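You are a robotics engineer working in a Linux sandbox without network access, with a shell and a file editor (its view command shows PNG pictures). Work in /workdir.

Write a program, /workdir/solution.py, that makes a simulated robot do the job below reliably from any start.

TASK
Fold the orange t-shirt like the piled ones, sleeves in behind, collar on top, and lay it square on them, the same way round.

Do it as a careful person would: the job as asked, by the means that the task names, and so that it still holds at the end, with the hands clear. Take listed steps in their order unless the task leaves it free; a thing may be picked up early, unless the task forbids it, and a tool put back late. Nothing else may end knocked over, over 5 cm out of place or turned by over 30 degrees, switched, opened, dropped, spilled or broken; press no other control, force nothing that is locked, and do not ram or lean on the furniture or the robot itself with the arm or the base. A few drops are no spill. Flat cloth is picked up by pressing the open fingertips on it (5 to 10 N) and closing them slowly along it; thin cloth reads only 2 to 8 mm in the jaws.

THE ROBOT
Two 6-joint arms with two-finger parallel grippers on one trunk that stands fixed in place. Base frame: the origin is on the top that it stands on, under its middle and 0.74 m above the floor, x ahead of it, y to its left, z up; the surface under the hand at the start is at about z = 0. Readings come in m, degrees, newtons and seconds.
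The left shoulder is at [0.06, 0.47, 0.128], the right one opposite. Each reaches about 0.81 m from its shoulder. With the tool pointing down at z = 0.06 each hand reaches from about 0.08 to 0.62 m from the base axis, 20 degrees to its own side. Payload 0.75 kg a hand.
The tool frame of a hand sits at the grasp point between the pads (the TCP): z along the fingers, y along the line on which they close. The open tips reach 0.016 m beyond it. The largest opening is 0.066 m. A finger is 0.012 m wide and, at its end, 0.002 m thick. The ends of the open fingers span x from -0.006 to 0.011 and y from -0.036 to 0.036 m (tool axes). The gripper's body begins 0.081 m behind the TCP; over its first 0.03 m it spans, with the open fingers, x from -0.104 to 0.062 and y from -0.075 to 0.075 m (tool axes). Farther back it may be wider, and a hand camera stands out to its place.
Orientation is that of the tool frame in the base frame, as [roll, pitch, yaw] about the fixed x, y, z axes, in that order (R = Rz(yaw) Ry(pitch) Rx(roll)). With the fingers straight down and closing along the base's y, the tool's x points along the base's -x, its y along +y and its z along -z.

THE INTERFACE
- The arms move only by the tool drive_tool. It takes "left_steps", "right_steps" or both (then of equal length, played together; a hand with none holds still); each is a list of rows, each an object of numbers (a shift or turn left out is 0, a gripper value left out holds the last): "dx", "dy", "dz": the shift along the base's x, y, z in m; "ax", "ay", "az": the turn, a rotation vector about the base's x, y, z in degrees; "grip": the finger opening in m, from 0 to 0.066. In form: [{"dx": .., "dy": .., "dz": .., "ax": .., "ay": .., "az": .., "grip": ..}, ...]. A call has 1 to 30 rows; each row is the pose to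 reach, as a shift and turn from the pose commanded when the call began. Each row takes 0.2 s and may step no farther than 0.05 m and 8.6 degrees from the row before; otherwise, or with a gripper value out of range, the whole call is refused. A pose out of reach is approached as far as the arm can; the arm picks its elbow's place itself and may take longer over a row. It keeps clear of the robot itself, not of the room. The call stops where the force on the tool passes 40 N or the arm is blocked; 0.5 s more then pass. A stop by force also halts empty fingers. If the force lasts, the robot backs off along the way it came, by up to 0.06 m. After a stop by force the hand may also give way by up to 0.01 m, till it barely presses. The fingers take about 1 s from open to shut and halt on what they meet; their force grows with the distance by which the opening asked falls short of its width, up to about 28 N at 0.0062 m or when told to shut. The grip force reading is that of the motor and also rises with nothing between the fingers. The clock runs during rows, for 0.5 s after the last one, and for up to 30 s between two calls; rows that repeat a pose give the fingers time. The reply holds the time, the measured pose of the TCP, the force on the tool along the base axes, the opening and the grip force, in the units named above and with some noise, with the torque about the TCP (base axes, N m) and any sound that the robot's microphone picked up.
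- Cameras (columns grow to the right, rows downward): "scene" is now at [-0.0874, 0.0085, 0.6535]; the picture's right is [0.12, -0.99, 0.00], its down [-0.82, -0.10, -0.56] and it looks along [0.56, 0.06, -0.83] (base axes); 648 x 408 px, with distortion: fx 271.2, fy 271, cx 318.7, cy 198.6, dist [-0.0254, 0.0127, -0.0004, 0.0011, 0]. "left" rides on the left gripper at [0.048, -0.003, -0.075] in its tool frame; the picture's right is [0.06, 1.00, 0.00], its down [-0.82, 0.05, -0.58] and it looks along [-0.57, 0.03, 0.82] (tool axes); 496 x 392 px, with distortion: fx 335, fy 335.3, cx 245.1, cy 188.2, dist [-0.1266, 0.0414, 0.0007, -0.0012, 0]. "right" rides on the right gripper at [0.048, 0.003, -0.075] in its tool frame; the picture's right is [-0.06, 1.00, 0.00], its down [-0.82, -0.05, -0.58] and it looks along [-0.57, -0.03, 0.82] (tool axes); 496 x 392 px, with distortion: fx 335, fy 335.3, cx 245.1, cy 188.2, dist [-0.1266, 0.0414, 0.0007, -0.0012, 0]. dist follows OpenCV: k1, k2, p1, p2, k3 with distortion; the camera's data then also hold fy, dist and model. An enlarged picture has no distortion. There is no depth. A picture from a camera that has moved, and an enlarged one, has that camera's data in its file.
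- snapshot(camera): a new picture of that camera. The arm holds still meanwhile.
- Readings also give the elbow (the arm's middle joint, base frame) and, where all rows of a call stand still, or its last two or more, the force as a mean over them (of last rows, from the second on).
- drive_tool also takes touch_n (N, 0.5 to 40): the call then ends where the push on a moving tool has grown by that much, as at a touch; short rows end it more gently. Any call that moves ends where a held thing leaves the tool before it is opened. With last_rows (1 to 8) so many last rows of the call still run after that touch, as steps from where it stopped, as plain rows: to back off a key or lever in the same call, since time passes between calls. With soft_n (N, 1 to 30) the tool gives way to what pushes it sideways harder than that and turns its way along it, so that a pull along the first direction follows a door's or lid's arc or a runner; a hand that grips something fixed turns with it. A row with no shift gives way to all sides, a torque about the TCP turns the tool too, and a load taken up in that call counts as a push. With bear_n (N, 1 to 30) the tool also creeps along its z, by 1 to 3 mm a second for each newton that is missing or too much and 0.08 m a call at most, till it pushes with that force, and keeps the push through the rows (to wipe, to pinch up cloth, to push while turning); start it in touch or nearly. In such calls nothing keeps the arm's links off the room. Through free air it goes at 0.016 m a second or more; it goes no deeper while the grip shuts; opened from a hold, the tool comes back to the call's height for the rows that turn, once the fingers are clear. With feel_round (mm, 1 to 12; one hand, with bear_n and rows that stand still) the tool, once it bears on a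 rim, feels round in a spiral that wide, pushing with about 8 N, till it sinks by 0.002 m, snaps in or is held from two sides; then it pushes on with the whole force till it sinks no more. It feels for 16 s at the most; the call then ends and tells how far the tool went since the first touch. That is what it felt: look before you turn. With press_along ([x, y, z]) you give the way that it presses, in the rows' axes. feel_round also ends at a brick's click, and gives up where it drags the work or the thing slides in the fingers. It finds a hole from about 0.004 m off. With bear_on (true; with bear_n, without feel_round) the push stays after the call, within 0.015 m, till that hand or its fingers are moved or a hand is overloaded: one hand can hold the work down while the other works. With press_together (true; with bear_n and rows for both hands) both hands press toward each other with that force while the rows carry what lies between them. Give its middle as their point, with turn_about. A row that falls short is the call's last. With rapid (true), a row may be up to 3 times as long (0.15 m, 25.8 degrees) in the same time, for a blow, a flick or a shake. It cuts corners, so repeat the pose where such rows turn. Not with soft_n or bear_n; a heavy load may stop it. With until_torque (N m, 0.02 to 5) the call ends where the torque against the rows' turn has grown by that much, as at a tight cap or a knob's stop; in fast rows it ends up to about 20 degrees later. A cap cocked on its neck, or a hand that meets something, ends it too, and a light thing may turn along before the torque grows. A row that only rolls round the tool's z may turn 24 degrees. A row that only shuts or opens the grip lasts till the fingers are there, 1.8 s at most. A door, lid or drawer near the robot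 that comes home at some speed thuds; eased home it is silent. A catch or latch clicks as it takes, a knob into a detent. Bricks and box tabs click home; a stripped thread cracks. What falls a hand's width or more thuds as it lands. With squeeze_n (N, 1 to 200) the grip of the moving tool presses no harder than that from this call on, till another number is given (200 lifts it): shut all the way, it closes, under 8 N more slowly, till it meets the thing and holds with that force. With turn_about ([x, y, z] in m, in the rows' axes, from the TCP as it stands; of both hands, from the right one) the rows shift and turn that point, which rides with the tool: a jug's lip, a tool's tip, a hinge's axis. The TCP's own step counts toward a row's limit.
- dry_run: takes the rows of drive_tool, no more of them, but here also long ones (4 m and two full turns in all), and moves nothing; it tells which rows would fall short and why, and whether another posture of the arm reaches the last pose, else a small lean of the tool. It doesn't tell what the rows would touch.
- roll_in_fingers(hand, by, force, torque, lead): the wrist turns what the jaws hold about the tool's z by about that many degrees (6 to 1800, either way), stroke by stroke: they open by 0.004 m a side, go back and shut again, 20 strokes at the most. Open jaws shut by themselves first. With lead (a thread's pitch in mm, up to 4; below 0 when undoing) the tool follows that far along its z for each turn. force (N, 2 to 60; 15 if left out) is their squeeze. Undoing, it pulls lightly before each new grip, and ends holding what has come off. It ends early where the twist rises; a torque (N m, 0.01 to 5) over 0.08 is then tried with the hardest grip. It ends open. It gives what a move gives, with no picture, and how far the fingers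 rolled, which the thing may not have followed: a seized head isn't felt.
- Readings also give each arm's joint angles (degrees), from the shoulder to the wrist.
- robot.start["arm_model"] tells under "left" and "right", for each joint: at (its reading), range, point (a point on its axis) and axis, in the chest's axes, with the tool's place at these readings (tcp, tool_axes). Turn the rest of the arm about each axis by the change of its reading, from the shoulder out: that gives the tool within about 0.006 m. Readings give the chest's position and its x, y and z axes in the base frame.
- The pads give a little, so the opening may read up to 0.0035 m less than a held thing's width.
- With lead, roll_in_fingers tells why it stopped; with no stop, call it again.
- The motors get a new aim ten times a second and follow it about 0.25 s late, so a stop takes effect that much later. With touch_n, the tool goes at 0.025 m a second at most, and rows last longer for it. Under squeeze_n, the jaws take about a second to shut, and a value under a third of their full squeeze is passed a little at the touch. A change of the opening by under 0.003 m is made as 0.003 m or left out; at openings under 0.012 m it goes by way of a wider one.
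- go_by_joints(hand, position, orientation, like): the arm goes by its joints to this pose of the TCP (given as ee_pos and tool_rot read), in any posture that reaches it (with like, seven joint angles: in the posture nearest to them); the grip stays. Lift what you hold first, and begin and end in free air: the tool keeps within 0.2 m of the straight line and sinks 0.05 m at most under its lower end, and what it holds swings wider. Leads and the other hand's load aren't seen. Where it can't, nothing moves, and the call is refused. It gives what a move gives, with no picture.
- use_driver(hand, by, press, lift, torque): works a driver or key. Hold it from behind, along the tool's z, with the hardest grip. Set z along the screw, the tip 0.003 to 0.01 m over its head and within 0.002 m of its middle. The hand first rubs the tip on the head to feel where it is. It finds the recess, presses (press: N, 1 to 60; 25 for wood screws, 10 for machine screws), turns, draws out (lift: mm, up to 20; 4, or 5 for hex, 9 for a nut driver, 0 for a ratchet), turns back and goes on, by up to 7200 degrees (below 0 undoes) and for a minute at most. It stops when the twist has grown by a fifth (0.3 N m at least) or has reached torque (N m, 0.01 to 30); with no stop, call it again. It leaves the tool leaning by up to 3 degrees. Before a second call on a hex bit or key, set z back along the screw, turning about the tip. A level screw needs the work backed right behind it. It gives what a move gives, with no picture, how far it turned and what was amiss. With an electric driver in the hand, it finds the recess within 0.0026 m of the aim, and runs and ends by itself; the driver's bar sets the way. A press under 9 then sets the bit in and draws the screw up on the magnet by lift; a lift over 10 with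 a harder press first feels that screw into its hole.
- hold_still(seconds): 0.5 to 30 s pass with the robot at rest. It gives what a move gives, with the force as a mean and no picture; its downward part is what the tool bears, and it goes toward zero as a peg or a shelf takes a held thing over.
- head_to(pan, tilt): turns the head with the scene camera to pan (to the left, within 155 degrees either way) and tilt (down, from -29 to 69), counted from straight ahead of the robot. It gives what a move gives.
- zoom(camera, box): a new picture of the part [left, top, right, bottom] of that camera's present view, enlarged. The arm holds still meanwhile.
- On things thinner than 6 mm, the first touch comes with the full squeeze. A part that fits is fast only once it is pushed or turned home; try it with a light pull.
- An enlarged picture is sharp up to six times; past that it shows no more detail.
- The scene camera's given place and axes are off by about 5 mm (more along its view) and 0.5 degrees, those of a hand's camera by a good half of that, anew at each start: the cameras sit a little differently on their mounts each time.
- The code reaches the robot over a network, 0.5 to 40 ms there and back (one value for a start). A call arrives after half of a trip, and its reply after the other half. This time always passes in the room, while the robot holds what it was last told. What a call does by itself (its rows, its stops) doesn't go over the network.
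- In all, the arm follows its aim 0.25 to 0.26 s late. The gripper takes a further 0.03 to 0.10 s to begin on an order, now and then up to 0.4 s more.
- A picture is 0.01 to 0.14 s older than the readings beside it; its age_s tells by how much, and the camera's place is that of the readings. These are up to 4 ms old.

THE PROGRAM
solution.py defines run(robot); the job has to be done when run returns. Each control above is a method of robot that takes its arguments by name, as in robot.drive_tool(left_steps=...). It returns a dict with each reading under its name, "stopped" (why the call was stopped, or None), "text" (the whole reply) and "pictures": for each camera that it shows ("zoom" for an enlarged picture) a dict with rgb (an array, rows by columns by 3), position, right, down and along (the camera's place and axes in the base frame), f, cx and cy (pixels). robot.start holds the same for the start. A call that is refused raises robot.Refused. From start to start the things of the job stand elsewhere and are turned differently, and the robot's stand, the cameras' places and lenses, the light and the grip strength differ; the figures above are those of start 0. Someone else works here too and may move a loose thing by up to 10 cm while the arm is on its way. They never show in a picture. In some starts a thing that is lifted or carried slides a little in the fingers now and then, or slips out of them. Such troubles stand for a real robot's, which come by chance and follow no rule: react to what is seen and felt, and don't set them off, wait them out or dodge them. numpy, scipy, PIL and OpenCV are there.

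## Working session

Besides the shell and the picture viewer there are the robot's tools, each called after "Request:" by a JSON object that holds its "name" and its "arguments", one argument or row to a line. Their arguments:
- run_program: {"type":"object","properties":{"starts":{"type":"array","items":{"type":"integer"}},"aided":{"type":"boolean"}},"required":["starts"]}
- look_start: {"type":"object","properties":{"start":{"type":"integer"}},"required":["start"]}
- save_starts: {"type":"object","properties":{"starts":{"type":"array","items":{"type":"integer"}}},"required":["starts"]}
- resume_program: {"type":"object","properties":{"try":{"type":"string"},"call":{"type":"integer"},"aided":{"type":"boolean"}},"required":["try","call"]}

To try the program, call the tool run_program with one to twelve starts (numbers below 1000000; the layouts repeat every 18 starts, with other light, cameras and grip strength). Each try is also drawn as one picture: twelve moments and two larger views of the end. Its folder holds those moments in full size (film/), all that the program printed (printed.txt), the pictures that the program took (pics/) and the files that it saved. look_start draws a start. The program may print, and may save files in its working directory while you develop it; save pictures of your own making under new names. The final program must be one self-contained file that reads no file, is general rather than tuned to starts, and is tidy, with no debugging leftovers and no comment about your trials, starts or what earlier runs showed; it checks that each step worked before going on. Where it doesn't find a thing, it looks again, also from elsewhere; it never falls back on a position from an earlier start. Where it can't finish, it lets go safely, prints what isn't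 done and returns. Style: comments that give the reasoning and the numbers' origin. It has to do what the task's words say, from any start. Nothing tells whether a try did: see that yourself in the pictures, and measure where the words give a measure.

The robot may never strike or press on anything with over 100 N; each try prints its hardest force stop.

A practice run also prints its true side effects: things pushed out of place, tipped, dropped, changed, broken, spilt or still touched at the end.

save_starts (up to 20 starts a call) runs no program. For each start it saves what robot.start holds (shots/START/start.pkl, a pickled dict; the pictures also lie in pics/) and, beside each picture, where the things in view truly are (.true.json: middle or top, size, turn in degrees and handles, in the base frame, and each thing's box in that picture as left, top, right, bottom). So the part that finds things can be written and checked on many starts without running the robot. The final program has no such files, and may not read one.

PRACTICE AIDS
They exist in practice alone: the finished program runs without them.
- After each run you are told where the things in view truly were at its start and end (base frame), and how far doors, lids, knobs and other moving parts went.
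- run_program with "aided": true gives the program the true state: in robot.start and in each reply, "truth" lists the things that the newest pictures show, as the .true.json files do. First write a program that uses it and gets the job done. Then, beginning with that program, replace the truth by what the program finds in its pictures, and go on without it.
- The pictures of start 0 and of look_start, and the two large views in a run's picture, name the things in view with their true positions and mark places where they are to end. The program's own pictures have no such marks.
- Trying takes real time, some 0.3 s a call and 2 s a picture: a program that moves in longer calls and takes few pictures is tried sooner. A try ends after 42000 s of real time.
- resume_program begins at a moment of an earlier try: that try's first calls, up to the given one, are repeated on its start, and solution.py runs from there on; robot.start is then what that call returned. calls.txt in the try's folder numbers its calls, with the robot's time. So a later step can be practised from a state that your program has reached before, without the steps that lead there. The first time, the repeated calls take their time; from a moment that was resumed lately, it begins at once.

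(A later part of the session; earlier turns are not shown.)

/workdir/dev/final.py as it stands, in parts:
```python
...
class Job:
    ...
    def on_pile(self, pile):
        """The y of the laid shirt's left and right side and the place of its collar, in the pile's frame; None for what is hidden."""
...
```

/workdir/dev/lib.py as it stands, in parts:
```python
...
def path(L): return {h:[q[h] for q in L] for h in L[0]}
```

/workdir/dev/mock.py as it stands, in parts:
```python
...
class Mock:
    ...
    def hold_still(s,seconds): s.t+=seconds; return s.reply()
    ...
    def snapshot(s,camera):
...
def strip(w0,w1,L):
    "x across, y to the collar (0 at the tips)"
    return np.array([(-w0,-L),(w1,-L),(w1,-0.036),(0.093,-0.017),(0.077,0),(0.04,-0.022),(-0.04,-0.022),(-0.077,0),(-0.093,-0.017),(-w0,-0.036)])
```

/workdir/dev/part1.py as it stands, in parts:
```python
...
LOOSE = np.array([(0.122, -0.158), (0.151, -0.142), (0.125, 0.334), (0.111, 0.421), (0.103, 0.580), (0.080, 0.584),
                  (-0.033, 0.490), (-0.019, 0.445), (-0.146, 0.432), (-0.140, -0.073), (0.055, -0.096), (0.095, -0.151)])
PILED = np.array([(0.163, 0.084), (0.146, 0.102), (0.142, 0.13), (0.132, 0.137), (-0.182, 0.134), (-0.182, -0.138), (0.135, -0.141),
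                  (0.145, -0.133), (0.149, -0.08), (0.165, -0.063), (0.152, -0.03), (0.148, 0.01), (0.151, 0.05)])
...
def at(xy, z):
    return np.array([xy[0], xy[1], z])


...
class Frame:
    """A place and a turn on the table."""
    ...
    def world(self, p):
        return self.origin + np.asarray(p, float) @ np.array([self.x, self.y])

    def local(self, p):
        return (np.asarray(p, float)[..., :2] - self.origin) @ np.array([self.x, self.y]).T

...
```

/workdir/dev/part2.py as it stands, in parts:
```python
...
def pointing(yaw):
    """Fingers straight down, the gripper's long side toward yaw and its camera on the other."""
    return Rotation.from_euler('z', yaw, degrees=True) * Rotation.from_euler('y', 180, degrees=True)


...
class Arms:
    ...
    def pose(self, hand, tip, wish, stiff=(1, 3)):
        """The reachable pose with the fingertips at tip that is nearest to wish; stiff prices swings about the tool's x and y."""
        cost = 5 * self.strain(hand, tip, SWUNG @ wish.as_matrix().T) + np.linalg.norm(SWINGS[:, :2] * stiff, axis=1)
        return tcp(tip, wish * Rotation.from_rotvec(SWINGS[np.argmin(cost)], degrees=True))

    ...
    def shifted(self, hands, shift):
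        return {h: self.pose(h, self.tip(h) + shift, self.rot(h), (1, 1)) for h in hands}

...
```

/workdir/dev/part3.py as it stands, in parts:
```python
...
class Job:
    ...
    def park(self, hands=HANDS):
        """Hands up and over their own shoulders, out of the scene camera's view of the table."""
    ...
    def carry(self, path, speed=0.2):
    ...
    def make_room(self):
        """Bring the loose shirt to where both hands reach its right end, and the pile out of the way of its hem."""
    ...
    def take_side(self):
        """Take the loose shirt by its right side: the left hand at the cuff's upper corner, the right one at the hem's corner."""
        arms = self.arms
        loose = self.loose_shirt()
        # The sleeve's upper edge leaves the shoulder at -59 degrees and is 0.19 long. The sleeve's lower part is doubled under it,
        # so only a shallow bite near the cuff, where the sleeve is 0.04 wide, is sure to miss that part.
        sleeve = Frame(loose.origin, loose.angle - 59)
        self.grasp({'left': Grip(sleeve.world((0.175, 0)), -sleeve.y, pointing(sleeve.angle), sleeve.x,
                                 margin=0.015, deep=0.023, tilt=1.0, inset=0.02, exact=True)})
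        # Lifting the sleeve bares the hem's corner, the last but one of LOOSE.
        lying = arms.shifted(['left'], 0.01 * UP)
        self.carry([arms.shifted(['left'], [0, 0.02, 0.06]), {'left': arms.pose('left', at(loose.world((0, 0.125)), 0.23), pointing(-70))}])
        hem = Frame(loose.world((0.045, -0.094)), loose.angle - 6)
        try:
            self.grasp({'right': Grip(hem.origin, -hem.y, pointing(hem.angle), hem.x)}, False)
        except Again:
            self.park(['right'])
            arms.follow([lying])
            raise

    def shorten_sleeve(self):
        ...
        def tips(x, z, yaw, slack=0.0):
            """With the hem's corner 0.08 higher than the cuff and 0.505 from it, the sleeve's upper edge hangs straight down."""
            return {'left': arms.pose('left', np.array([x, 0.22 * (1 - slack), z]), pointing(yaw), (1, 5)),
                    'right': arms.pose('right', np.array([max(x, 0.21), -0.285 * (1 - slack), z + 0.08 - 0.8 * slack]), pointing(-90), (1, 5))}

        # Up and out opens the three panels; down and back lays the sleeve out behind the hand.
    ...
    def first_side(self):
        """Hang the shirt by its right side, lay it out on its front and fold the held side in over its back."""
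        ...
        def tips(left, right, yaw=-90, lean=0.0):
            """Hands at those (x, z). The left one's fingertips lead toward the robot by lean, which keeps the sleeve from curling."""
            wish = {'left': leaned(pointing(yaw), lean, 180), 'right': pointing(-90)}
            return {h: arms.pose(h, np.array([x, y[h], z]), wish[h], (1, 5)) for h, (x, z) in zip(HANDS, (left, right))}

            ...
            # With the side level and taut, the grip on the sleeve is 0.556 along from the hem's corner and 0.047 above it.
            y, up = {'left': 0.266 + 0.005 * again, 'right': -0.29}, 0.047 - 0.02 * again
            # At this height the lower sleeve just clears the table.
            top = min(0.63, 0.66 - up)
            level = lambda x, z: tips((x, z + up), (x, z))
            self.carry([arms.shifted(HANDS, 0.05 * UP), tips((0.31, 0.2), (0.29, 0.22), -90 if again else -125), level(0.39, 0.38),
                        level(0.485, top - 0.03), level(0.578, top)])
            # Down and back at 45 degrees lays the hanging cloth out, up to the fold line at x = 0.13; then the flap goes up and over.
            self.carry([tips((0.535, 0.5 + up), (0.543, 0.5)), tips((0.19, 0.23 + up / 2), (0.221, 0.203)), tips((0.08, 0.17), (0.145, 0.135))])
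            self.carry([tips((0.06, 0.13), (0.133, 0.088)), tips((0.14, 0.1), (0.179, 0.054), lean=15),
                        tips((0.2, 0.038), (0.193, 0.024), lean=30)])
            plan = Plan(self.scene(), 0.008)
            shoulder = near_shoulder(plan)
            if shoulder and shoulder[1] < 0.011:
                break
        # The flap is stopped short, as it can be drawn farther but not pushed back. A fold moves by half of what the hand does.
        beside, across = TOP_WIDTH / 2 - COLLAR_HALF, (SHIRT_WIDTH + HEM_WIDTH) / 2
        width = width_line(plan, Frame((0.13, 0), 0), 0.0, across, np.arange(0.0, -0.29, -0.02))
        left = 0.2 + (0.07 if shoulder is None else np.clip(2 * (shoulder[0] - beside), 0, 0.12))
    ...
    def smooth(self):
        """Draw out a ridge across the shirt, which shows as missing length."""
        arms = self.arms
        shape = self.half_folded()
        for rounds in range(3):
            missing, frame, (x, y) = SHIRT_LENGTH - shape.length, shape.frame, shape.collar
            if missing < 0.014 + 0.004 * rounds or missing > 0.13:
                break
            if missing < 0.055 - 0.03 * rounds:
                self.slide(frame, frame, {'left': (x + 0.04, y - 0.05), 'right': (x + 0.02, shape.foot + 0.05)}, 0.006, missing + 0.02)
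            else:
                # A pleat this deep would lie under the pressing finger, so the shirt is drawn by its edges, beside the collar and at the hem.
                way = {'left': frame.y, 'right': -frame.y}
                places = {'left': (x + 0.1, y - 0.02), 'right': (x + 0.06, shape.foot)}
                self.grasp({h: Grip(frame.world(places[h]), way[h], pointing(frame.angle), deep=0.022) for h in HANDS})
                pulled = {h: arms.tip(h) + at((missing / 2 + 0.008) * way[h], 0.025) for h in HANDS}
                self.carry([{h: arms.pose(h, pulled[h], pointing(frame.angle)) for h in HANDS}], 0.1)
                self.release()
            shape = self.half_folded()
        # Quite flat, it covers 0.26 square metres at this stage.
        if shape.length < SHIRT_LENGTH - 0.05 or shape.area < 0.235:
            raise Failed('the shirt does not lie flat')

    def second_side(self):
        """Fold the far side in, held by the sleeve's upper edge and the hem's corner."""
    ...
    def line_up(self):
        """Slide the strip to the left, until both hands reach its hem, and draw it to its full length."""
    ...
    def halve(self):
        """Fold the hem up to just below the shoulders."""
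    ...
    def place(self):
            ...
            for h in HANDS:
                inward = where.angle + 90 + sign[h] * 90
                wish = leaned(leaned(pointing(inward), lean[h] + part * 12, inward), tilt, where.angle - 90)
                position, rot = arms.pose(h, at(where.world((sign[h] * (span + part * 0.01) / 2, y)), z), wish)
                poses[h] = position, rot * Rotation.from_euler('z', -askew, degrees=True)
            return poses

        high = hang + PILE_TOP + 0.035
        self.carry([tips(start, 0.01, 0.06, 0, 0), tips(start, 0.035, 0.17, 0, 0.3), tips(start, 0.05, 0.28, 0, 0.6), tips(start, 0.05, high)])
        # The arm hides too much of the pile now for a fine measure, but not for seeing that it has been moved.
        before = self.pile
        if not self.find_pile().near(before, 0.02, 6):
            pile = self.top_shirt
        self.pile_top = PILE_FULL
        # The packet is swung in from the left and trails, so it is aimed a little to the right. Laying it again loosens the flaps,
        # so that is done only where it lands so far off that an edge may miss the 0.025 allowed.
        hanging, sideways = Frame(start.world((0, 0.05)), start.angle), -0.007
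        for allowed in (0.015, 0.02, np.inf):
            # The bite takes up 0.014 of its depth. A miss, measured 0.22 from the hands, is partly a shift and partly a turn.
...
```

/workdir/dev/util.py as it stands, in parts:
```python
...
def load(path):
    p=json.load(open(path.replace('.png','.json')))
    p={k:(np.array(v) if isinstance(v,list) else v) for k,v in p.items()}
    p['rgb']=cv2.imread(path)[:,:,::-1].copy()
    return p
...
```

```bash
cd /workdir && cat dev/rig.py; cat dev/wrap_020.py; ls runs/020_start100 runs/020_start100/pics | head -120; cat dev/topv.py
```

```text
import sys,os,time,traceback,numpy as np
sys.path.insert(0,'/workdir/dev')
def log(*a):
    with open('log.txt','a') as f: print(*a,file=f)
def start_no(): return int(os.getcwd().split('start')[-1].split('_')[0])
class Spy:
    """logs every call"""
    def __init__(s,r): s._r=r; s.start=r.start; s.Refused=r.Refused; s.t0=time.time(); s.n=0; s.truth={}; s.piles=''
    def __getattr__(s,name):
        f=getattr(s._r,name)
        def g(**k):
            r=f(**k); s.n+=1
            for t in r.get('truth',[]): s.truth.setdefault(t['name'],t)
            if r.get('truth'): s.piles=[(t['centre'],t['yaw']+90) for t in r['truth'] if 'folded' in t['name']]
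            who=[fr.name for fr in traceback.extract_stack()[-6:-1] if fr.name not in('drive','follow','still','run','<dictcomp>','<module>','picture')][-2:]
            if name=='drive_tool':
                hs=[h for h in('left','right') if h+'_steps' in k]
                log(f"{s.n:3d} {'.'.join(who):22s} t={r['t']} ({time.time()-s.t0:.0f}s)",' | '.join(f"{h[0].upper()} {np.round(np.array(r[h+'_ee_pos'])*1000).astype(int)} Fz {r[h+'_wrist_force'][2]} w {r[h+'_width']*1000:.1f}/{r[h+'_gripper_force']:.0f}" for h in hs),r['stopped'] or '')
                extra=[l for l in r['text'].split('\n') if l and not l.startswith(('t:','left_','right_','chest','head','stopped')) and 'joints allow' not in l and 'stops so far' not in l]
                if extra: log('      >',' '.join(extra)[:260])
            elif name in('snapshot','zoom'): log(f"{s.n:3d}   [{k['camera'] if name=='snapshot' else 'zoom'}]")
            return r
        return g

class Spy2(Spy):
    """adds truth reports"""
    def snapshot(s,**k):
        r=Spy.__getattr__(s,'snapshot')(**k)
        if k['camera']=='scene':
            s.now=r.get('truth',[])
            p=sorted((t for t in s.now if 'folded' in t['name']),key=lambda t:-t['centre'][2])
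            s.piles=[(t['centre'][:2],t['yaw']+90) for t in p]
        return r
    def report(s):
        for t in s.now:
            if 'folded' not in t['name']: log('   TRUE',{k:t.get(k) for k in('top_z','neck','corners','own_corners')})
    def placed(s,job):
        import sol_common as c
        c.placed(s,job,log)
import sys; sys.path.insert(0,'/workdir/dev')
import rig, sol_020 as sol, traceback, numpy as np
V={100+i:dict(lead=(0.0,0.01,0.02)[i%3],taper=(0.0,0.02)[i%2],margin=(0.045,0.057)[i//6]) for i in range(12)}
def run(robot):
    n=rig.start_no(); sol.note=rig.log; sol.P.update(V.get(n,{})); rig.log(V.get(n,{}))
    spy=rig.Spy2(robot)
    try: sol.run(spy)
    except Exception: rig.log(traceback.format_exc())
    spy.snapshot(camera='scene')
runs/020_start100:
calls.txt
film
film.png
log.txt
pics
printed.txt
solution.py

runs/020_start100/pics:
000_left.json
000_left.png
000_right.json
000_right.png
000_scene.json
000_scene.png
003_scene.json
003_scene.png
005_scene.json
005_scene.png
007_scene.json
007_scene.png
014_scene.json
014_scene.png
016_scene.json
016_scene.png
018_scene.json
018_scene.png
019_left.json
019_left.png
021_left.json
021_left.png
027_left.json
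027_left.png
031_right.json
031_right.png
033_right.json
033_right.png
040_right.json
040_right.png
043_scene.json
043_scene.png
049_scene.json
049_scene.png
050_left.json
050_left.png
052_left.json
052_left.png
054_left.json
054_left.png
062_left.json
062_left.png
066_scene.json
066_scene.png
071_scene.json
071_scene.png
078_scene.json
078_scene.png
080_scene.json
080_scene.png
087_scene.json
087_scene.png
089_scene.json
089_scene.png
091_scene.json
091_scene.png
092_left.json
092_left.png
093_right.json
093_right.png
095_left.json
095_left.png
096_right.json
096_right.png
102_left.json
102_left.png
103_right.json
103_right.png
105_scene.json
105_scene.png
112_scene.json
112_scene.png
114_scene.json
114_scene.png
123_scene.json
123_scene.png
125_scene.json
125_scene.png
127_scene.json
127_scene.png
128_left.json
128_left.png
129_right.json
129_right.png
131_left.json
131_left.png
132_right.json
132_right.png
137_left.json
137_left.png
138_right.json
138_right.png
141_scene.json
141_scene.png
143_left.json
143_left.png
144_right.json
144_right.png
152_scene.json
152_scene.png
154_scene.json
154_scene.png
162_scene.json
162_scene.png
164_scene.json
164_scene.png
166_scene.json
166_scene.png
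174_scene.json
174_scene.png
import sys,glob,re,ast
sys.path.insert(0,'/workdir/dev')
from util import *
import sol
# topv.py runno cam z [starts] : the placed shirt from that hand's last picture, redrawn in the pile's frame (collar up)
no,h,z=sys.argv[1],sys.argv[2],float(sys.argv[3]); ims=[]
for r in sorted(glob.glob(f'/workdir/runs/{no}_*'),key=lambda r:int(re.findall(r'start(\d+)',r)[0])):
    n=re.findall(r'start(\d+)',r)[0]
    if len(sys.argv)>4 and n not in sys.argv[4].split(','): continue
    L=open(r+'/log.txt').read().split('\n'); m=[l for l in L if l.startswith('PLACED')]
    fs=sorted(glob.glob(r+'/pics/*.png')); k=[i for i,f in enumerate(fs) if 'zoom' in f]
    if not m or not k: continue
    v=[float(x) for x in re.findall(r'-?\d+\.\d*',m[0])[:3]]; pile=sol.Frame(v[:2],v[2])
    cam=load([f for f in fs[k[-1]:] if h in f.split('/')[-1]][0]); res=0.00095
    X,Y=np.meshgrid(np.arange(0.23,-0.24,-res),np.arange(0.2,-0.22,-res),indexing='ij')
    uv=np.nan_to_num(project(cam,np.dstack([pile.world(np.stack([X,Y],-1)),np.full_like(X,z)])),nan=-10).astype(np.float32)
    im=cv2.remap(cam['rgb'],uv[...,0],uv[...,1],cv2.INTER_CUBIC)[:,:,::-1].copy()
    for y in(-0.14,0,0.14): im[::5,int((0.2-y)/res)]=(255,0,0)
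    for x in(-0.184,0.176): im[int((0.23-x)/res),::5]=(255,0,0)
    cv2.putText(im,n,(5,20),0,0.7,(255,0,0),2); ims.append(im)
while len(ims)%4: ims.append(np.zeros_like(ims[0]))
cv2.imwrite('/workdir/view/t.png',np.vstack([np.hstack(ims[i:i+4]) for i in range(0,len(ims),4)]))
```

```bash
cd /workdir && cat > dev/t6.py <<'EOF'
import sys; sys.path.insert(0,'/workdir/dev')
import mock,final as sol; from final import *
half=np.array([(-0.143,-0.63),(0.2485,-0.63),(0.2485,-0.25),(0.31,-0.25),(0.373,-0.11),(0.214,0),(0.093,0.043),(0.077,0.06),(0.04,0.038),(-0.04,0.038),(-0.077,0.06),(-0.093,0.043),(-0.143,0.025)])
sleeve=np.array([(-0.1,0),(-0.2,-0.08),(-0.17,-0.22),(-0.1,-0.25)])
def zoom(s,camera,box):
    r=s.snapshot(camera); r['pictures']={'zoom':r['pictures'][camera]}; print('zoom',box); return r
mock.Mock.zoom=zoom
for pile in [Frame((0.47,-0.68),-19),Frame((0.39,-0.645),19),Frame((0.44,-0.41),0)]:
    print('=====')
    m=mock.Mock(); job=Job(m); m.pile=[(pile.world(PILED),0.039)]
    m.polys=[(Frame((0.44,-0.22 if pile.origin[1]<-0.5 else -0.02),5).world(LOOSE),0.006)]
    old,olds=job.slide,job.shove
    def slide(now,goal,*a,**k):
        old(now,goal,*a,**k); m.polys=[(goal.world(now.local(q)),z) for q,z in m.polys]
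        if len(a)>2 and now is goal: m.polys=[(f.world(half),0.006),(f.world(sleeve),0.006)]
    def shove(*a):
        goal=olds(*a); m.pile=[(goal.world(PILED),m.pile[0][1]),(goal.world(PILED),0.005),(goal.world(PILED),0.02)]; return goal
    job.slide,job.shove=slide,shove
    oldr=job.release
    def release(*a):
        oldr(*a)
        if sys._getframe(1).f_code.co_name=='smooth': m.polys=[(f.world(half),0.006),(f.world(sleeve),0.006)]
    job.release=release
    olde=job.shorten_sleeve
    def shorten():
        m.polys=[(np.array([(0.17,0.23),(0.5,0.29),(0.5,0.0),(0.2,0.05)]),0.006)]; olde()
        g=Frame((0.27,0.3),0); m.polys=[(g.world(half*[1,1]-[0.01,0]),0.006)]
    job.shorten_sleeve=shorten
    job.park(); job.make_room(); job.first_side(); print('-- second')
    f=Frame((0.308,0.26),0); m.polys=[(f.world(half*[1,0.96]),0.006),(f.world(sleeve),0.006)]; job.smooth(); m.polys.pop(); job.second_side(); print('-- halve')
    m.polys=[(Frame((0.308,0.35),0).world(mock.strip(0.143,0.143,0.69)),0.006)]; job.line_up(); job.halve()
    m.polys=[(Frame((0.32,0.17),-4).world(mock.strip(0.14,0.14,0.35)),0.006)]
    for n in ('aside','fetch','place','restore'):
        print('--',n)
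        try: getattr(job,n)()
        except Failed as e: print('Failed',e)
        if n=='place': m.polys=[]; m.pile[0]=(m.pile[0][0],0.06)
    print('t',m.t)
EOF
cat dev/part1.py dev/part2.py dev/part3.py | diff - dev/final.py | head; timeout 550 python dev/t6.py 2>&1 | tail -60
```

```text
=====
   !! own base first_side.carry ((0.027), 'right', 0, ((0.13), (-0.29), (0.1)))
-- second
-- halve
-- aside
-- fetch
-- place
zoom [226, 147, 471, 348]
zoom [226, 147, 471, 348]
-- restore
t 254.6000000000001
=====
   !! own base first_side.carry ((0.027), 'right', 0, ((0.13), (-0.29), (0.1)))
-- second
-- halve
-- aside
-- fetch
-- place
zoom [227, 152, 477, 362]
   !! own base release.release ((0.028), 'right', 12, ((0.2), (-0.31), (0.08)))
   !! own base release.release ((0.028), 'right', 12, ((0.2), (-0.31), (0.11)))
   !! own base release.park ((0.028), 'right', 12, ((0.2), (-0.31), (0.14)))
zoom [227, 152, 477, 362]
-- restore
t 252.8000000000001
=====
   !! own base first_side.carry ((0.027), 'right', 0, ((0.13), (-0.29), (0.1)))
-- second
-- halve
-- aside
-- fetch
-- place
zoom [227, 149, 473, 352]
zoom [227, 149, 473, 352]
-- restore
t 250.20000000000013
```

```bash
cd /workdir && ls runs/020_start100/pics | grep -n zoom; cat runs/020_start100/pics/*zoom.json | head -60; grep -n -E "zoom|PLACED|on pile|sides" runs/020_start100/log.txt | head -20; grep -n zoom dev/sol_common.py dev/sol.py; cat dev/sol_common.py | head -40
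```

```text
159:231_zoom.json
160:231_zoom.png
{"position": [-0.0833, -0.0205, 0.6615], "right": [-0.258, -0.9662, 0.0], "down": [-0.7391, 0.1973, -0.6441], "along": [0.6223, -0.1662, -0.765], "f": 582.7, "cx": 303.0, "cy": 183.8, "age_s": 0.12}242:  on pile [np.float64(0.15099999999999994), np.float64(-0.13599999999999993)] [0.167 0.014]
253:  on pile [np.float64(0.13899999999999993), np.float64(-0.14999999999999994)] [ 0.1585 -0.01  ]
261:  on pile [np.float64(0.13899999999999993), np.float64(-0.14899999999999994)] [ 0.1565 -0.006 ]
263:PLACED pile Frame([ 0.41  -0.143], 11.1) []
265:211   [zoom]
dev/sol_common.py:10:        spy.zoom(camera='scene',box=[210,100,450,320])
import numpy as np
def placed(spy,job,log):
    import sys; sol=sys.modules[type(job).__module__]
    spy.head_to(pan=-15,tilt=50); spy.snapshot(camera='scene'); f=job.top_shirt
    log('PLACED pile',f,spy.piles)
    for t in spy.now:
        if 'folded' not in t['name']:
            log('   top_z',t['top_z'],'neck',np.round(f.local(t['neck']),3).tolist(),'corners',np.round(f.local(t['corners']),3).tolist(),'own',np.round(f.local(t['own_corners']),3).tolist())
    if job.pile_top>0.05:
        spy.zoom(camera='scene',box=[210,100,450,320])
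        arms=job.arms
        arms.follow([{'right':arms.pose('right',sol.at(f.world((-0.02,-0.2)),0.3),sol.pointing(f.angle+90),(1,1))}],speed=0.24,grip=0.066); spy.snapshot(camera='right'); job.park(['right'])
        arms.follow([{'left':arms.pose('left',sol.at(f.world((0,0.27)),0.2),sol.pointing(f.angle-90),(1,1))}],speed=0.24,grip=0.066); spy.snapshot(camera='left'); job.park(['left'])
```

```bash
cd /workdir && cat > dev/t7.py <<'EOF'
import sys,glob,re; sys.path.insert(0,'/workdir/dev')
from util import load
import final as sol, numpy as np
class R:
    def zoom(s,camera,box): return {'pictures':{'zoom':s.pic}}
for r in sorted(glob.glob('/workdir/runs/020_*')):
    L=open(r+'/log.txt').read().split('\n'); m=[l for l in L if l.startswith('PLACED')]
    v=[float(x) for x in re.findall(r'-?\d+\.\d*',m[0])[:3]]; pile=sol.Frame(v[:2],v[2])
    fs=sorted(glob.glob(r+'/pics/*.png')); k=[i for i,f in enumerate(fs) if 'zoom' in f][-1]
    job=sol.Job.__new__(sol.Job); job.robot=R(); plain=load(fs[k-1]); job.view={'scene':plain}
    out=[]
    for pic in (plain,load(fs[k])):
        job.robot.pic=pic; l,rr,c=job.on_pile(pile); out.append(np.round([l,rr,*c],3))
    print(r[-3:],*out,pic['rgb'].shape,[l for l in L if 'on pile' in l][-1].replace('np.float64','')[:90])
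EOF
python dev/t7.py; awk 'length>140{print FILENAME": "FNR": "length}' dev/final.py
```

```text
100 [ 0.139 -0.149  0.157 -0.006] [ 0.137 -0.148  0.155 -0.01 ] (411, 648, 3)   on pile [(0.13899999999999993), (-0.14899999999999994)] [ 0.1565 -0.006 ]
101 [ 0.147 -0.142  0.144  0.01 ] [ 0.146 -0.141  0.143  0.01 ] (411, 648, 3)   on pile [(0.14799999999999994), (-0.14099999999999993)] [0.1435 0.014 ]
102 [ 0.139 -0.154  0.161  0.014] [ 0.136 -0.154  0.16   0.014] (411, 648, 3)   on pile [(0.13799999999999993), (-0.15499999999999994)] [0.1625 0.014 ]
103 [ 0.155 -0.145  0.146  0.026] [ 0.153 -0.143  0.145  0.026] (411, 648, 3)   on pile [(0.15499999999999994), (-0.14499999999999993)] [0.147 0.022]
104 [ 0.139 -0.156  0.164 -0.006] [ 0.138 -0.156  0.163 -0.01 ] (411, 648, 3)   on pile [(0.13799999999999993), (-0.15599999999999994)] [ 0.165 -0.01 ]
105 [ 0.155 -0.143  0.168  0.022] [ 0.153 -0.141  0.165  0.022] (411, 648, 3)   on pile [(0.15499999999999994), (-0.14299999999999993)] [0.1685 0.022 ]
106 [ 0.146 -0.14   0.147  0.014] [ 0.145 -0.14   0.146  0.014] (411, 648, 3)   on pile [(0.14599999999999994), (-0.14099999999999993)] [0.147 0.014]
107 [ 0.144 -0.157  0.155 -0.034] [ 0.143 -0.155  0.154 -0.034] (411, 648, 3)   on pile [(0.14399999999999993), (-0.15699999999999995)] [ 0.156 -0.034]
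108 [ 0.138 -0.16   0.166 -0.006] [ 0.137 -0.16   0.166 -0.006] (411, 648, 3)   on pile [(0.13699999999999993), (-0.15999999999999995)] [ 0.166 -0.006]
109 [ 0.141 -0.146  0.163 -0.002] [ 0.14  -0.146  0.163 -0.002] (411, 648, 3)   on pile [(0.14199999999999993), (-0.14499999999999993)] [ 0.1635 -0.002 ]
110 [ 0.144 -0.143  0.165  0.006] [ 0.142 -0.142  0.163  0.006] (411, 648, 3)   on pile [(0.14299999999999993), (-0.14299999999999993)] [0.1655 0.006 ]
111 [ 0.14  -0.156  0.171  0.002] [ 0.138 -0.156  0.169  0.002] (411, 648, 3)   on pile [(0.13999999999999993), (-0.15599999999999994)] [0.1705 0.006 ]
dev/final.py: 881: 143
dev/final.py: 921: 144
dev/final.py: 948: 142
dev/final.py: 1100: 143
```

```bash
cd /workdir && python - <<'EOF'
p='dev/part3.py'; s=open(p).read()
def rep(a,b):
    global s
    assert s.count(a)==1,a
    s=s.replace(a,b)
rep("""        self.carry([arms.shifted(['left'], [0, 0.02, 0.06]), {'left': arms.pose('left', at(loose.world((0, 0.125)), 0.23), pointing(-70))}])
""","""        self.carry([arms.shifted(['left'], [0, 0.02, 0.06]),
                    {'left': arms.pose('left', at(loose.world((0, 0.125)), 0.23), pointing(-70))}])
""")
rep("""            return {'left': arms.pose('left', np.array([x, 0.22 * (1 - slack), z]), pointing(yaw), (1, 5)),
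                    'right': arms.pose('right', np.array([max(x, 0.21), -0.285 * (1 - slack), z + 0.08 - 0.8 * slack]), pointing(-90), (1, 5))}
""","""            left, right = (x, 0.22 * (1 - slack), z), (max(x, 0.21), -0.285 * (1 - slack), z + 0.08 - 0.8 * slack)
            return {'left': arms.pose('left', np.array(left), pointing(yaw), (1, 5)),
                    'right': arms.pose('right', np.array(right), pointing(-90), (1, 5))}
""")
rep("""            self.carry([tips((0.535, 0.5 + up), (0.543, 0.5)), tips((0.19, 0.23 + up / 2), (0.221, 0.203)), tips((0.08, 0.17), (0.145, 0.135))])
""","""            self.carry([tips((0.535, 0.5 + up), (0.543, 0.5)), tips((0.19, 0.23 + up / 2), (0.221, 0.203)),
                        tips((0.08, 0.17), (0.145, 0.135))])
""")
rep("""        self.carry([tips(start, 0.01, 0.06, 0, 0), tips(start, 0.035, 0.17, 0, 0.3), tips(start, 0.05, 0.28, 0, 0.6), tips(start, 0.05, high)])
""","""        self.carry([tips(start, 0.01, 0.06, 0, 0), tips(start, 0.035, 0.17, 0, 0.3), tips(start, 0.05, 0.28, 0, 0.6),
                    tips(start, 0.05, high)])
""")
rep("""                # A pleat this deep would lie under the pressing finger, so the shirt is drawn by its edges, beside the collar and at the hem.
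""","""                # A pleat this deep would lie under the pressing finger, so the shirt is drawn by its edges instead.
""")
open(p,'w').write(s)
EOF
cat dev/part1.py dev/part2.py dev/part3.py > dev/final.py; awk 'length>140{print FILENAME": "FNR": "length}' dev/final.py; timeout 550 python dev/t6.py 2>&1 | grep -E '^t |Error|Failed|====='; diff <(sed -n '/def first_side/,/def smooth/p' dev/sol_020.py) <(sed -n '/def first_side/,/def smooth/p' dev/final.py)
```

```text
=====
t 254.6000000000001
=====
t 252.8000000000001
=====
t 250.20000000000013
3c3
<         arms, s, back = self.arms, P['s'], P['back']
---
>         arms = self.arms
8c8
<             """Hands at those (x, z); the left one's fingertips lead toward the robot by lean."""
---
>             """Hands at those (x, z). The left one's fingertips lead toward the robot by lean, which keeps the sleeve from curling."""
10a11
> 
13,28c14,27
<             taut, up = P['taut'] + 0.005 * again, 0.857 * s - 0.022 - P['droop'] - 0.02 * again
<             y = {'left': 0.306 - 0.55 * s + taut, 'right': -0.29}
<             top = min(0.63, P['top'] - up)
<             self.carry([arms.shifted(HANDS, 0.05 * UP), tips((0.31, 0.2), (0.29, 0.22), -90 if again else -125), tips((0.39, 0.38 + up), (0.39, 0.38)),
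<                         tips((0.485, top - 0.03 + up), (0.485, top - 0.03)), tips((0.578, top + up), (0.578, top))])
<             self.robot.head_to(pan=0, tilt=25)
<             self.picture()
<             self.robot.head_to(pan=0, tilt=50)
<             # Down and back at 45 degrees lays the hanging cloth out; then the flap goes up and over.
<             self.carry([tips((0.535, 0.5 + up), (0.543, 0.5)), tips((0.19, 0.23 + up / 2), (0.221, 0.203)), tips((back + 0.02, 0.17), (0.145, 0.135))])
<             self.carry([tips((back, 0.13), (0.133, 0.088)), tips((back + 0.08, 0.1), (0.179, 0.054), lean=P['lean'] / 2),
<                         tips((back + 0.14, 0.03), (0.193, 0.024), lean=P['lean'])])
<             plan = Plan(self.picture(), 0.008)
<             width = self.widths(plan, Frame((0.13, 0), 0), 0.0, P['first'], np.arange(0.0, -0.29, -0.02))
<             shoulder = self.shoulder(plan)
<             note('  KINK' if not shoulder or shoulder[1] >= 0.011 else '  kink', shoulder)
---
>             # With the side level and taut, the grip on the sleeve is 0.556 along from the hem's corner and 0.047 above it.
>             y, up = {'left': 0.266 + 0.005 * again, 'right': -0.29}, 0.047 - 0.02 * again
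>             # At this height the lower sleeve just clears the table.
>             top = min(0.63, 0.66 - up)
>             level = lambda x, z: tips((x, z + up), (x, z))
>             self.carry([arms.shifted(HANDS, 0.05 * UP), tips((0.31, 0.2), (0.29, 0.22), -90 if again else -125), level(0.39, 0.38),
>                         level(0.485, top - 0.03), level(0.578, top)])
>             # Down and back at 45 degrees lays the hanging cloth out, up to the fold line at x = 0.13; then the flap goes up and over.
>             self.carry([tips((0.535, 0.5 + up), (0.543, 0.5)), tips((0.19, 0.23 + up / 2), (0.221, 0.203)),
>                         tips((0.08, 0.17), (0.145, 0.135))])
>             self.carry([tips((0.06, 0.13), (0.133, 0.088)), tips((0.14, 0.1), (0.179, 0.054), lean=15),
>                         tips((0.2, 0.038), (0.193, 0.024), lean=30)])
>             plan = Plan(self.scene(), 0.008)
>             shoulder = near_shoulder(plan)
32,37c31,37
<         # The body is 0.497 wide and is to end 0.276 wide, so one fold leaves 0.386, and 0.06 beside the collar's tip.
<         more = [0.07 if shoulder is None else float(np.clip(2 * (shoulder[0] - P['beside']), 0, 0.12)),
<                 0.02 if width is None else float(np.clip(2 * (np.polyval(width, y['right']) - P['first'] + P['taper'] / 2), 0, 0.06))]
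<         note('  more', more, width)
<         self.carry([tips((back + 0.14 + more[0], 0.018), (0.193 + more[1], 0.018), lean=P['lean'])], 0.12)
<         self.release(HANDS)
---
>         beside, across = TOP_WIDTH / 2 - COLLAR_HALF, (SHIRT_WIDTH + HEM_WIDTH) / 2
>         width = width_line(plan, Frame((0.13, 0), 0), 0.0, across, np.arange(0.0, -0.29, -0.02))
>         left = 0.2 + (0.07 if shoulder is None else np.clip(2 * (shoulder[0] - beside), 0, 0.12))
>         right = 0.193 + (0.02 if width is None else np.clip(2 * (np.polyval(width, y['right']) - across), 0, 0.06))
>         # The hands come down only at the end, or they would push the back along into a pleat.
>         self.carry([tips((left, 0.038), (right, 0.024), lean=30), tips((left, 0.02), (right, 0.018), lean=30)], 0.12)
>         self.release()
```

```bash
cd /workdir && sed -n 40,75p runs/020_start100/calls.txt | cut -c1-170; diff <(sed -n '/def second_side/,$p' dev/sol_020.py) <(sed -n '/def second_side/,$p' dev/final.py) | grep '^<' | cut -c1-190
```

```text
40 52.5 s drive_tool
41 53.4 s drive_tool
42 54.8 s drive_tool
43 54.8 s snapshot
44 54.8 s snapshot
45 55.5 s drive_tool
46 55.6 s snapshot
47 56.7 s drive_tool
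48 56.7 s snapshot
49 57.7 s drive_tool
50 58.6 s drive_tool
51 59.9 s drive_tool
52 61.0 s drive_tool
53 62.1 s drive_tool
54 64.1 s drive_tool
55 64.1 s snapshot
56 70.3 s drive_tool
57 71.6 s head_to
58 71.6 s snapshot
59 73.0 s head_to
60 77.7 s drive_tool
61 79.8 s drive_tool
62 79.8 s snapshot
63 81.3 s drive_tool
64 82.4 s drive_tool
65 83.3 s drive_tool
66 86.9 s drive_tool
67 87.9 s head_to
68 87.9 s snapshot
69 90.4 s drive_tool
70 90.4 s snapshot
71 91.4 s drive_tool
72 93.1 s drive_tool
73 95.0 s drive_tool
74 97.7 s drive_tool
75 98.7 s head_to
<         shape = self.shape(90, straight=0.33)
<         station = min(shape.collar[0] + P['far_u'], x[-1] - 0.022)
<         # The width aimed at is the pile's; at the shoulder it gives way by half to keeping the collar in the middle.
<         aim = {top: (shape.collar[0] - shape.side(-1, y)) / 2 + 0.75 * P['strip'], hem: P['strip'] - P['taper']}
<         # Folding mirrors the sleeve's slanting edge in the fold line, and its hand turns along.
<         turn = {top: 2 * wrap(line.angle - out) * P['far_turn'], hem: 0.0}
<         pull = {top: P['top_pull'], hem: 0.87}
<         note('  flap', held, turn, aim)
<                 wish = leaned(pointing(yaws[h] + part * turn[h]), P['far_lean'] * max(0.0, 2 * part - 1) * (h == top), line.angle)
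<         # The flap is stopped short, as it can be drawn farther but not pushed back. The fold's loop spreads 0.004 when let go.
<         width = self.widths(Plan(self.picture(), 0.008), line, -0.27, 0.0, np.arange(-0.06, -0.62, -0.03))
<         note('  more', more, width)
<         # The hands come down only at the end, or they would push the back along.
<         self.release(HANDS)
<         """Slide the strip to the left, until both hands reach its hem."""
<             if shape.width(0) > 0.33:
<             self.slide(now, goal, {'left': (0, shape.length - 0.12), 'right': (0, 0.05)}, 0.012, float(np.clip(SHIRT_LENGTH - shape.length, 0.005, 0.03)))
< 
<     @staticmethod
<     def collar_line(plan, frame, guess, stations, reach):
<         """The x in frame of the collar's tips, from the shirt's upper edge at those stations; None if too little of it shows."""
<         found = [plan.edge(frame.world((guess - np.interp(abs(u), *HEAD.T), u)), frame.x, reach, reach) for u in stations]
<         found = [f for f in found if f is not None]
<         note('  collar line', round(guess, 3), np.round(found, 3))
<         return guess + np.median(found) if len(found) >= 3 else None
<         along, wish, grips = shape.frame.y, pointing(shape.frame.angle), {}
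<         for h, sign in zip(HANDS, (-1, 1)):
<             y = shape.corner(sign)
<             grips[h] = Grip(shape.frame.world((shape.side(sign, y + 0.04) - sign * 0.022, y)), -along, wish, shape.outward(sign), 0.022, P['hem_deep'], 9)
<         self.grasp(grips)
<         # Lifting the hem up and to the right tows the collar back into the right hand's reach.
<         apex, back = P['apex'], -0.22 - frame.origin[1]
<         self.carry([tips(-0.01, 0.05), tips(0.6 * back, 0.5 * apex), tips(back, apex)])
<         guess = back + 0.389
<         picture = self.picture()
<         collar = self.collar_line(Plan(picture, 0.006), frame, guess, np.arange(-0.12, 0.121, 0.015), 0.1) or guess
<         sides = [[plan.edge(frame.world((collar - below, sign * 0.135)), sign * frame.y, 0.07, 0.07) for below in np.arange(0.055, 0.12, 0.01)]
<                  for sign in (1, -1)]
<         strays = [(left - right) / 2 for left, right in zip(*sides) if None not in (left, right)]
<         note('  strays', np.round(strays, 3), round(turned - frame.angle, 1))
<         # The near side tends to stay slack and to stand open at the fold, so its hand leads a little.
<         lead = {'left': P['lead'] / 2, 'right': -P['lead'] / 2}
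<         goal = collar - P['short']
<             seen = self.collar_line(plan, frame, collar, side[h] + np.sign(side[h]) * np.arange(-0.06, 0.011, 0.01), 0.04)
<         note('  ahead', ahead)
<         self.release(HANDS, at(P['hem_sweep'] * along, 0.01))
< 
<     def packet(self, collar_about):
<         shape = self.shape(collar_about, 0.012)
<         if not 0.3 < shape.length < 0.42:
<             raise Failed('the shirt is not folded to the size of the pile')
<         return shape
<         """Slide the packet to the left, to leave the middle to the pile."""
<     def take_packet(self):
<         """Take the packet by its folded end, far enough from both sides to hold the flaps shut; returns its Shape."""
<         arms, margin = self.arms, P['margin']
<         # The grippers' long sides face each other, so the hands lean apart. Turned a little, both do so nearer to their shoulders.
<         apart = np.interp(margin, (0.03, 0.045, 0.06, 0.075), (10, 16, 22, 28))
<         # With all its layers the fold reads 6 mm or more in the jaws; with less, the lower half would hang open.
<         for deeper, least in ((0.0, 0.0058), (0.006, 0.0054), (0.006, 0.0)):
<             shape, grips = self.packet(103), {}
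<             frame = shape.frame
<             for h, sign in zip(HANDS, (1, -1)):
<                 yaw, y = frame.angle + 90 + sign * 90 + P['askew'], shape.corner(sign)
<                 grips[h] = Grip(frame.world((shape.side(sign, y + 0.04) - sign * margin, y)), -frame.y,
<                                 leaned(pointing(yaw), apart if h == 'left' else max(apart, 24), yaw), shape.outward(sign), margin,
<                                 P['deep'] + deeper, P['fold_tilt'], 0.025, dark=SHADE)
<             self.grasp(grips)
<             if min(arms.width(h) for h in HANDS) > least:
<                 break
<             note('  THIN BITE')
<             self.release(HANDS, at(-P['hem_sweep'] * frame.y, 0.01))
<         return shape
< 
<     def on_pile(self, pile):
<         """Where the shirt on the pile has its left side, its right side and its collar, in the pile's frame; None for what is hidden."""
<         plan = Plan(self.picture(), 0.06)
<         sides = []
<         for sign in (1, -1):
<             found = [plan.edge(pile.world((x, sign * 0.14)), sign * pile.y, 0.06, 0.09) for x in np.arange(0.02, 0.101, 0.01)]
<             found = [f for f in found if f is not None]
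<             sides.append(sign * (0.14 + np.median(found)) if len(found) >= 4 else None)
<         across = np.arange(-0.15, 0.151, 0.004)
<         head = np.array([plan.edge(pile.world((0.15, y)), pile.x, 0.06, 0.06) for y in across], float) + 0.15
<         collar = find_collar(across, np.nan_to_num(head, nan=0.09))[::-1] if np.isfinite(head).mean() > 0.6 else None
<         note('  on pile', sides, collar)
<         return *sides, collar
< 
<         pile = self.top_shirt
<         shape = self.take_packet()
<         note('  lean', lean, span)
<         hang = shape.length - P['deep']
<             """Where the reach is short the hands swing about the fold, which bends the cloth but does not wring it."""
<                 wish = leaned(leaned(pointing(inward), lean[h] + part * P['flare'], inward), tilt, where.angle - 90)
<                 position, rot = arms.pose(h, at(where.world((sign[h] * (span + part * P['stretch']) / 2, y)), z), wish)
<                 poses[h] = position, rot * Rotation.from_euler('z', -P['askew'], degrees=True)
<         self.carry([tips(start, 0.01, 0.06, 0, 0), tips(start, 0.035, 0.17, 0, 0.3), tips(start, 0.05, 0.28, 0, 0.6), tips(start, 0.05, high)])
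<             note('  PILE MOVED')
<         self.pile_top, self.top_shirt = 0.06, pile
<         hanging, sideways = Frame(start.world((0, 0.05)), start.angle), -0.005
<         for tries_left in (2, 1, 0):
<             # A shirt that lands off the middle is partly shifted and partly turned; it is measured 0.22 from the hands.
<             end = Frame(pile.world((PILE_FOOT + P['deep'] - P['over'], 0.6 * sideways)), pile.angle + 90 + np.degrees(0.4 * sideways / 0.22))
<             # The collar is set down a little too far out, so that the last of the laying draws the shirt taut.
<             first = Frame(end.world((0, -hang - P['beyond'])), end.angle)
<             self.picture()
<             over = lambda x, z: tips(end, -x, PILE_TOP + z, P['end_tilt'])
<             down = [over(hang + P['beyond'] - 0.01, hang + 0.005), over(0.83 * hang, 0.9 * hang), over(0.52 * hang, 0.63 * hang),
<             # From here the hands' own cameras see the pile's foot, free of the errors of the arms' readings.
<             foot = {}
<             for h in HANDS:
<                 plan = self.close_up(h, pile.world((PILE_FOOT, sign[h] * 0.11)), 0.03)
<                 found = [plan.edge(pile.world((PILE_FOOT, sign[h] * v)), -pile.x, 0.03, 0.035) for v in np.arange(0.07, 0.125, 0.01)]
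<                 foot[h] = [f for f in found if f is not None]
<             note('  foot', {h: np.round(f, 3) for h, f in foot.items()})
<             beyond = np.mean([np.median(f) for f in foot.values() if f] or [0.0])
<             self.carry([over(-beyond, 0.018)], 0.1)
<             # Where the shirt falls short of a side, the pile shows instead, so the outline moves by less than the shirt does.
<             off = 0.0 if None in (left, right) else 0.6 * (left + right) + 0.003
<             if abs(off) < P['relay'] + 0.004 * (2 - tries_left) or not tries_left:
<             note('  RELAY', off)
<             hanging, sideways = first, float(np.clip(sideways - off, -0.03, 0.03))
<         for h in HANDS:
<             self.picture(h)
<         self.release(HANDS, at(-P['sweep'] * pile.x, 0.006))
<         self.on_pile(pile)
<     def let_go(self):
<         """Set down whatever is held and take the hands away."""
<         arms = self.arms
<         holding = [h for h in HANDS if 0.0008 < arms.width(h) < 0.011]
<         if holding:
<             arms.follow([{h: arms.pose(h, at(arms.tip(h), min(arms.tip(h)[2], 0.1)), arms.rot(h), (1, 1)) for h in holding}], speed=0.15)
<         self.release(HANDS)
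< 
<         for left in (2, 1, 0):
<                 note('AGAIN', step.__name__, why)
<                 if not left:
<     try:
<         for step in (job.make_room, job.first_side, job.smooth, job.second_side, job.line_up, job.halve, job.aside, job.fetch, job.place):
<             job.attempt(step)
<     except Failed as why:
<         note(f'Not done: the shirt is not folded and on the pile; {why}.')
<         job.let_go()
<     if hasattr(robot, 'placed'):
<         robot.placed(job)
<     try:
<         job.attempt(job.restore)
<     except Failed as why:
<         note(f'Not done: the pile is not back in its place; {why}.')
<         job.let_go()
```

```bash
cd /workdir && python - <<'EOF'
p='dev/part3.py'; s=open(p).read()
a="""                        level(0.485, top - 0.03), level(0.578, top)])
            # Down and back at 45 degrees lays the hanging cloth out, up to the fold line at x = 0.13; then the flap goes up and over.
"""
b="""                        level(0.485, top - 0.03), level(0.578, top)])
            # Once it has stopped swinging, going down and back at 45 degrees lays it out, up to the fold line at x = 0.13.
            self.robot.hold_still(seconds=2.5)
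"""
assert s.count(a)==1; s=s.replace(a,b)
a="""            self.carry([tips((0.06, 0.13), (0.133, 0.088)), tips((0.14, 0.1)"""
assert s.count(a)==1; s=s.replace(a,"            # What is left in the hands is the flap, which goes up and over.\n"+a)
open(p,'w').write(s)
EOF
cat dev/part1.py dev/part2.py dev/part3.py > dev/final.py; timeout 550 python dev/t6.py 2>&1 | grep -E '^t |Error|Failed|====='; cp dev/final.py solution.py; cp dev/final.py dev/final_021.py
```

```text
=====
t 257.10000000000014
=====
t 255.3000000000001
=====
t 252.70000000000013
```

Request:
{"name": "run_program", "arguments": {
  "starts": [112,113,114,115,116,117,118,119,120,121,122,123],
  "aided": false
}}

```text
start 112: the program ran to its end; ended at 292 s after 211 calls; force stops 0; side effects: none; picture: runs/021_start112/film.png
truly, at the start (base frame, m): work t-shirt middle [0.375, 0.038, 0.007], its own corners (two of the hem, then the upper outer ends) [[0.514, 0.222, 0.002], [0.375, -0.256, 0.002], [0.392, -0.307, 0.008], [0.522, 0.393, 0.018]], the middle of its top edge [0.325, 0.069, 0.01], 45% lying open
truly, at the end (base frame, m): work t-shirt middle [0.473, -0.527, 0.052], its own corners (two of the hem, then the upper outer ends) [[0.624, -0.446, 0.049], [0.612, -0.623, 0.046], [0.563, -0.594, 0.056], [0.55, -0.464, 0.057]], the middle of its top edge [0.652, -0.526, 0.041], 29% lying open; folded work t-shirt middle [0.5, -0.532, 0.029], turned -93.0 degrees; folded work t-shirt middle [0.517, -0.532, 0.009], turned -94.0 degrees
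Done: fold the shirt and lay it square on the pile.
Done: leave the pile in its place.

start 113: the simulator could not run this start; take another

start 114: the program ran to its end; ended at 287 s after 204 calls; force stops 0; side effects: none; picture: runs/021_start114/film.png
truly, at the start (base frame, m): work t-shirt middle [0.389, 0.047, 0.007], its own corners (two of the hem, then the upper outer ends) [[0.567, 0.191, 0.002], [0.317, -0.238, 0.002], [0.321, -0.292, 0.008], [0.618, 0.356, 0.018]], the middle of its top edge [0.348, 0.089, 0.01], 46% lying open
truly, at the end (base frame, m): work t-shirt middle [0.44, -0.571, 0.054], its own corners (two of the hem, then the upper outer ends) [[0.586, -0.492, 0.049], [0.564, -0.699, 0.042], [0.533, -0.637, 0.053], [0.516, -0.541, 0.049]], the middle of its top edge [0.614, -0.588, 0.041], 29% lying open; folded work t-shirt middle [0.453, -0.562, 0.029], turned -91.0 degrees; folded work t-shirt middle [0.468, -0.561, 0.009], turned -92.0 degrees
Not done: fold the shirt and lay it square on the pile; its sides or its collar are more than 0.025 m off.
Done: leave the pile in its place.

start 115: the simulator could not run this start; take another

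start 116: the program ran to its end; ended at 304 s after 211 calls; force stops 0; side effects: none; picture: runs/021_start116/film.png
truly, at the start (base frame, m): work t-shirt middle [0.433, -0.028, 0.007], its own corners (two of the hem, then the upper outer ends) [[0.519, 0.186, 0.002], [0.509, -0.311, 0.002], [0.54, -0.356, 0.008], [0.482, 0.354, 0.018]], the middle of its top edge [0.377, -0.011, 0.01], 46% lying open
truly, at the end (base frame, m): work t-shirt middle [0.392, -0.587, 0.053], its own corners (two of the hem, then the upper outer ends) [[0.543, -0.548, 0.044], [0.535, -0.662, 0.048], [0.472, -0.619, 0.059], [0.479, -0.492, 0.051]], the middle of its top edge [0.573, -0.586, 0.041], 28% lying open; folded work t-shirt middle [0.411, -0.594, 0.029], turned -90.0 degrees; folded work t-shirt middle [0.431, -0.589, 0.009], turned -91.0 degrees
Done: fold the shirt and lay it square on the pile.
Done: leave the pile in its place.

start 117: the simulator could not run this start; take another

start 118: the program ran to its end; ended at 311 s after 231 calls; force stops 0; side effects: none; picture: runs/021_start118/film.png
truly, at the start (base frame, m): work t-shirt middle [0.364, 0.006, 0.007], its own corners (two of the hem, then the upper outer ends) [[0.551, 0.14, 0.002], [0.276, -0.274, 0.002], [0.277, -0.329, 0.008], [0.61, 0.301, 0.018]], the middle of its top edge [0.325, 0.05, 0.01], 46% lying open
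truly, at the end (base frame, m): work t-shirt middle [0.421, -0.581, 0.053], its own corners (two of the hem, then the upper outer ends) [[0.579, -0.533, 0.046], [0.553, -0.689, 0.047], [0.494, -0.613, 0.044], [0.454, -0.514, 0.048]], the middle of its top edge [0.604, -0.602, 0.041], 29% lying open; folded work t-shirt middle [0.439, -0.585, 0.029], turned -95.0 degrees; folded work t-shirt middle [0.454, -0.586, 0.009], turned -95.0 degrees
Done: fold the shirt and lay it square on the pile.
Done: leave the pile in its place.

start 119: the program ran to its end; ended at 346 s after 252 calls; force stops 0; side effects: none; picture: runs/021_start119/film.png
truly, at the start (base frame, m): work t-shirt middle [0.371, -0.027, 0.007], its own corners (two of the hem, then the upper outer ends) [[0.53, 0.14, 0.002], [0.336, -0.319, 0.002], [0.348, -0.372, 0.008], [0.558, 0.309, 0.018]], the middle of its top edge [0.325, 0.009, 0.01], 46% lying open; folded work t-shirt middle [0.453, -0.665, 0.029], turned -99.0 degrees
truly, at the end (base frame, m): work t-shirt middle [0.442, -0.675, 0.053], its own corners (two of the hem, then the upper outer ends) [[0.611, -0.572, 0.044], [0.557, -0.785, 0.044], [0.526, -0.731, 0.063], [0.511, -0.623, 0.044]], the middle of its top edge [0.62, -0.706, 0.041], 29% lying open; folded work t-shirt middle [0.461, -0.677, 0.029], turned -96.0 degrees; folded work t-shirt middle [0.476, -0.679, 0.009], turned -96.0 degrees
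Done: fold the shirt and lay it square on the pile.
Done: leave the pile in its place.

start 120: the simulator could not run this start; take another

start 121: the program ran to its end; ended at 363 s after 254 calls; force stops 0; side effects: none; picture: runs/021_start121/film.png
truly, at the start (base frame, m): work t-shirt middle [0.364, -0.03, 0.007], its own corners (two of the hem, then the upper outer ends) [[0.559, 0.093, 0.002], [0.259, -0.304, 0.002], [0.257, -0.358, 0.008], [0.627, 0.25, 0.018]], the middle of its top edge [0.328, 0.017, 0.01], 46% lying open
truly, at the end (base frame, m): work t-shirt middle [0.366, -0.63, 0.053], its own corners (two of the hem, then the upper outer ends) [[0.502, -0.599, 0.051], [0.466, -0.715, 0.061], [0.449, -0.702, 0.049], [0.463, -0.541, 0.05]], the middle of its top edge [0.545, -0.639, 0.041], 28% lying open; folded work t-shirt middle [0.388, -0.639, 0.029], turned -92.0 degrees; folded work t-shirt middle [0.406, -0.636, 0.009], turned -92.0 degrees
Done: fold the shirt and lay it square on the pile.
Done: leave the pile in its place.

start 122: the simulator could not run this start; take another

start 123: the program ran to its end; ended at 276 s after 200 calls; force stops 0; side effects: none; picture: runs/021_start123/film.png
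truly, at the start (base frame, m): work t-shirt middle [0.378, -0.024, 0.007], its own corners (two of the hem, then the upper outer ends) [[0.462, 0.191, 0.002], [0.457, -0.307, 0.002], [0.488, -0.352, 0.008], [0.423, 0.358, 0.018]], the middle of its top edge [0.321, -0.008, 0.01], 46% lying open
truly, at the end (base frame, m): work t-shirt middle [0.381, -0.633, 0.052], its own corners (two of the hem, then the upper outer ends) [[0.541, -0.603, 0.044], [0.475, -0.771, 0.051], [0.435, -0.763, 0.061], [0.457, -0.609, 0.044]], the middle of its top edge [0.557, -0.681, 0.041], 29% lying open; folded work t-shirt middle [0.396, -0.632, 0.029], turned -110.0 degrees; folded work t-shirt middle [0.408, -0.625, 0.009], turned -110.0 degrees
Done: fold the shirt and lay it square on the pile.
Done: leave the pile in its place.
```

```bash
cd /workdir; ls -d runs/021*; ls runs/021_start113 2>/dev/null; ls runs/021_start112/pics | tail -20; ls runs/021_start112/film; free -g; nproc
```

```text
runs/021_start112
runs/021_start113
runs/021_start114
runs/021_start115
runs/021_start116
runs/021_start117
runs/021_start118
runs/021_start119
runs/021_start120
runs/021_start121
runs/021_start122
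runs/021_start123
pics
printed.txt
solution.py
197_scene.json
197_scene.png
200_left.json
200_left.png
201_right.json
201_right.png
203_zoom.json
203_zoom.png
209_zoom.json
209_zoom.png
211_scene.json
211_scene.png
213_scene.json
213_scene.png
222_scene.json
222_scene.png
224_scene.json
224_scene.png
232_scene.json
232_scene.png
00_0s.png
01_20s.png
02_52s.png
03_91s.png
04_107s.png
05_135s.png
06_173s.png
07_201s.png
08_222s.png
09_250s.png
10_275s.png
11_292s.png
               total        used        free      shared  buff/cache   available
Mem:               3           0           3           0           0           3
Swap:              0           0           0
2
```

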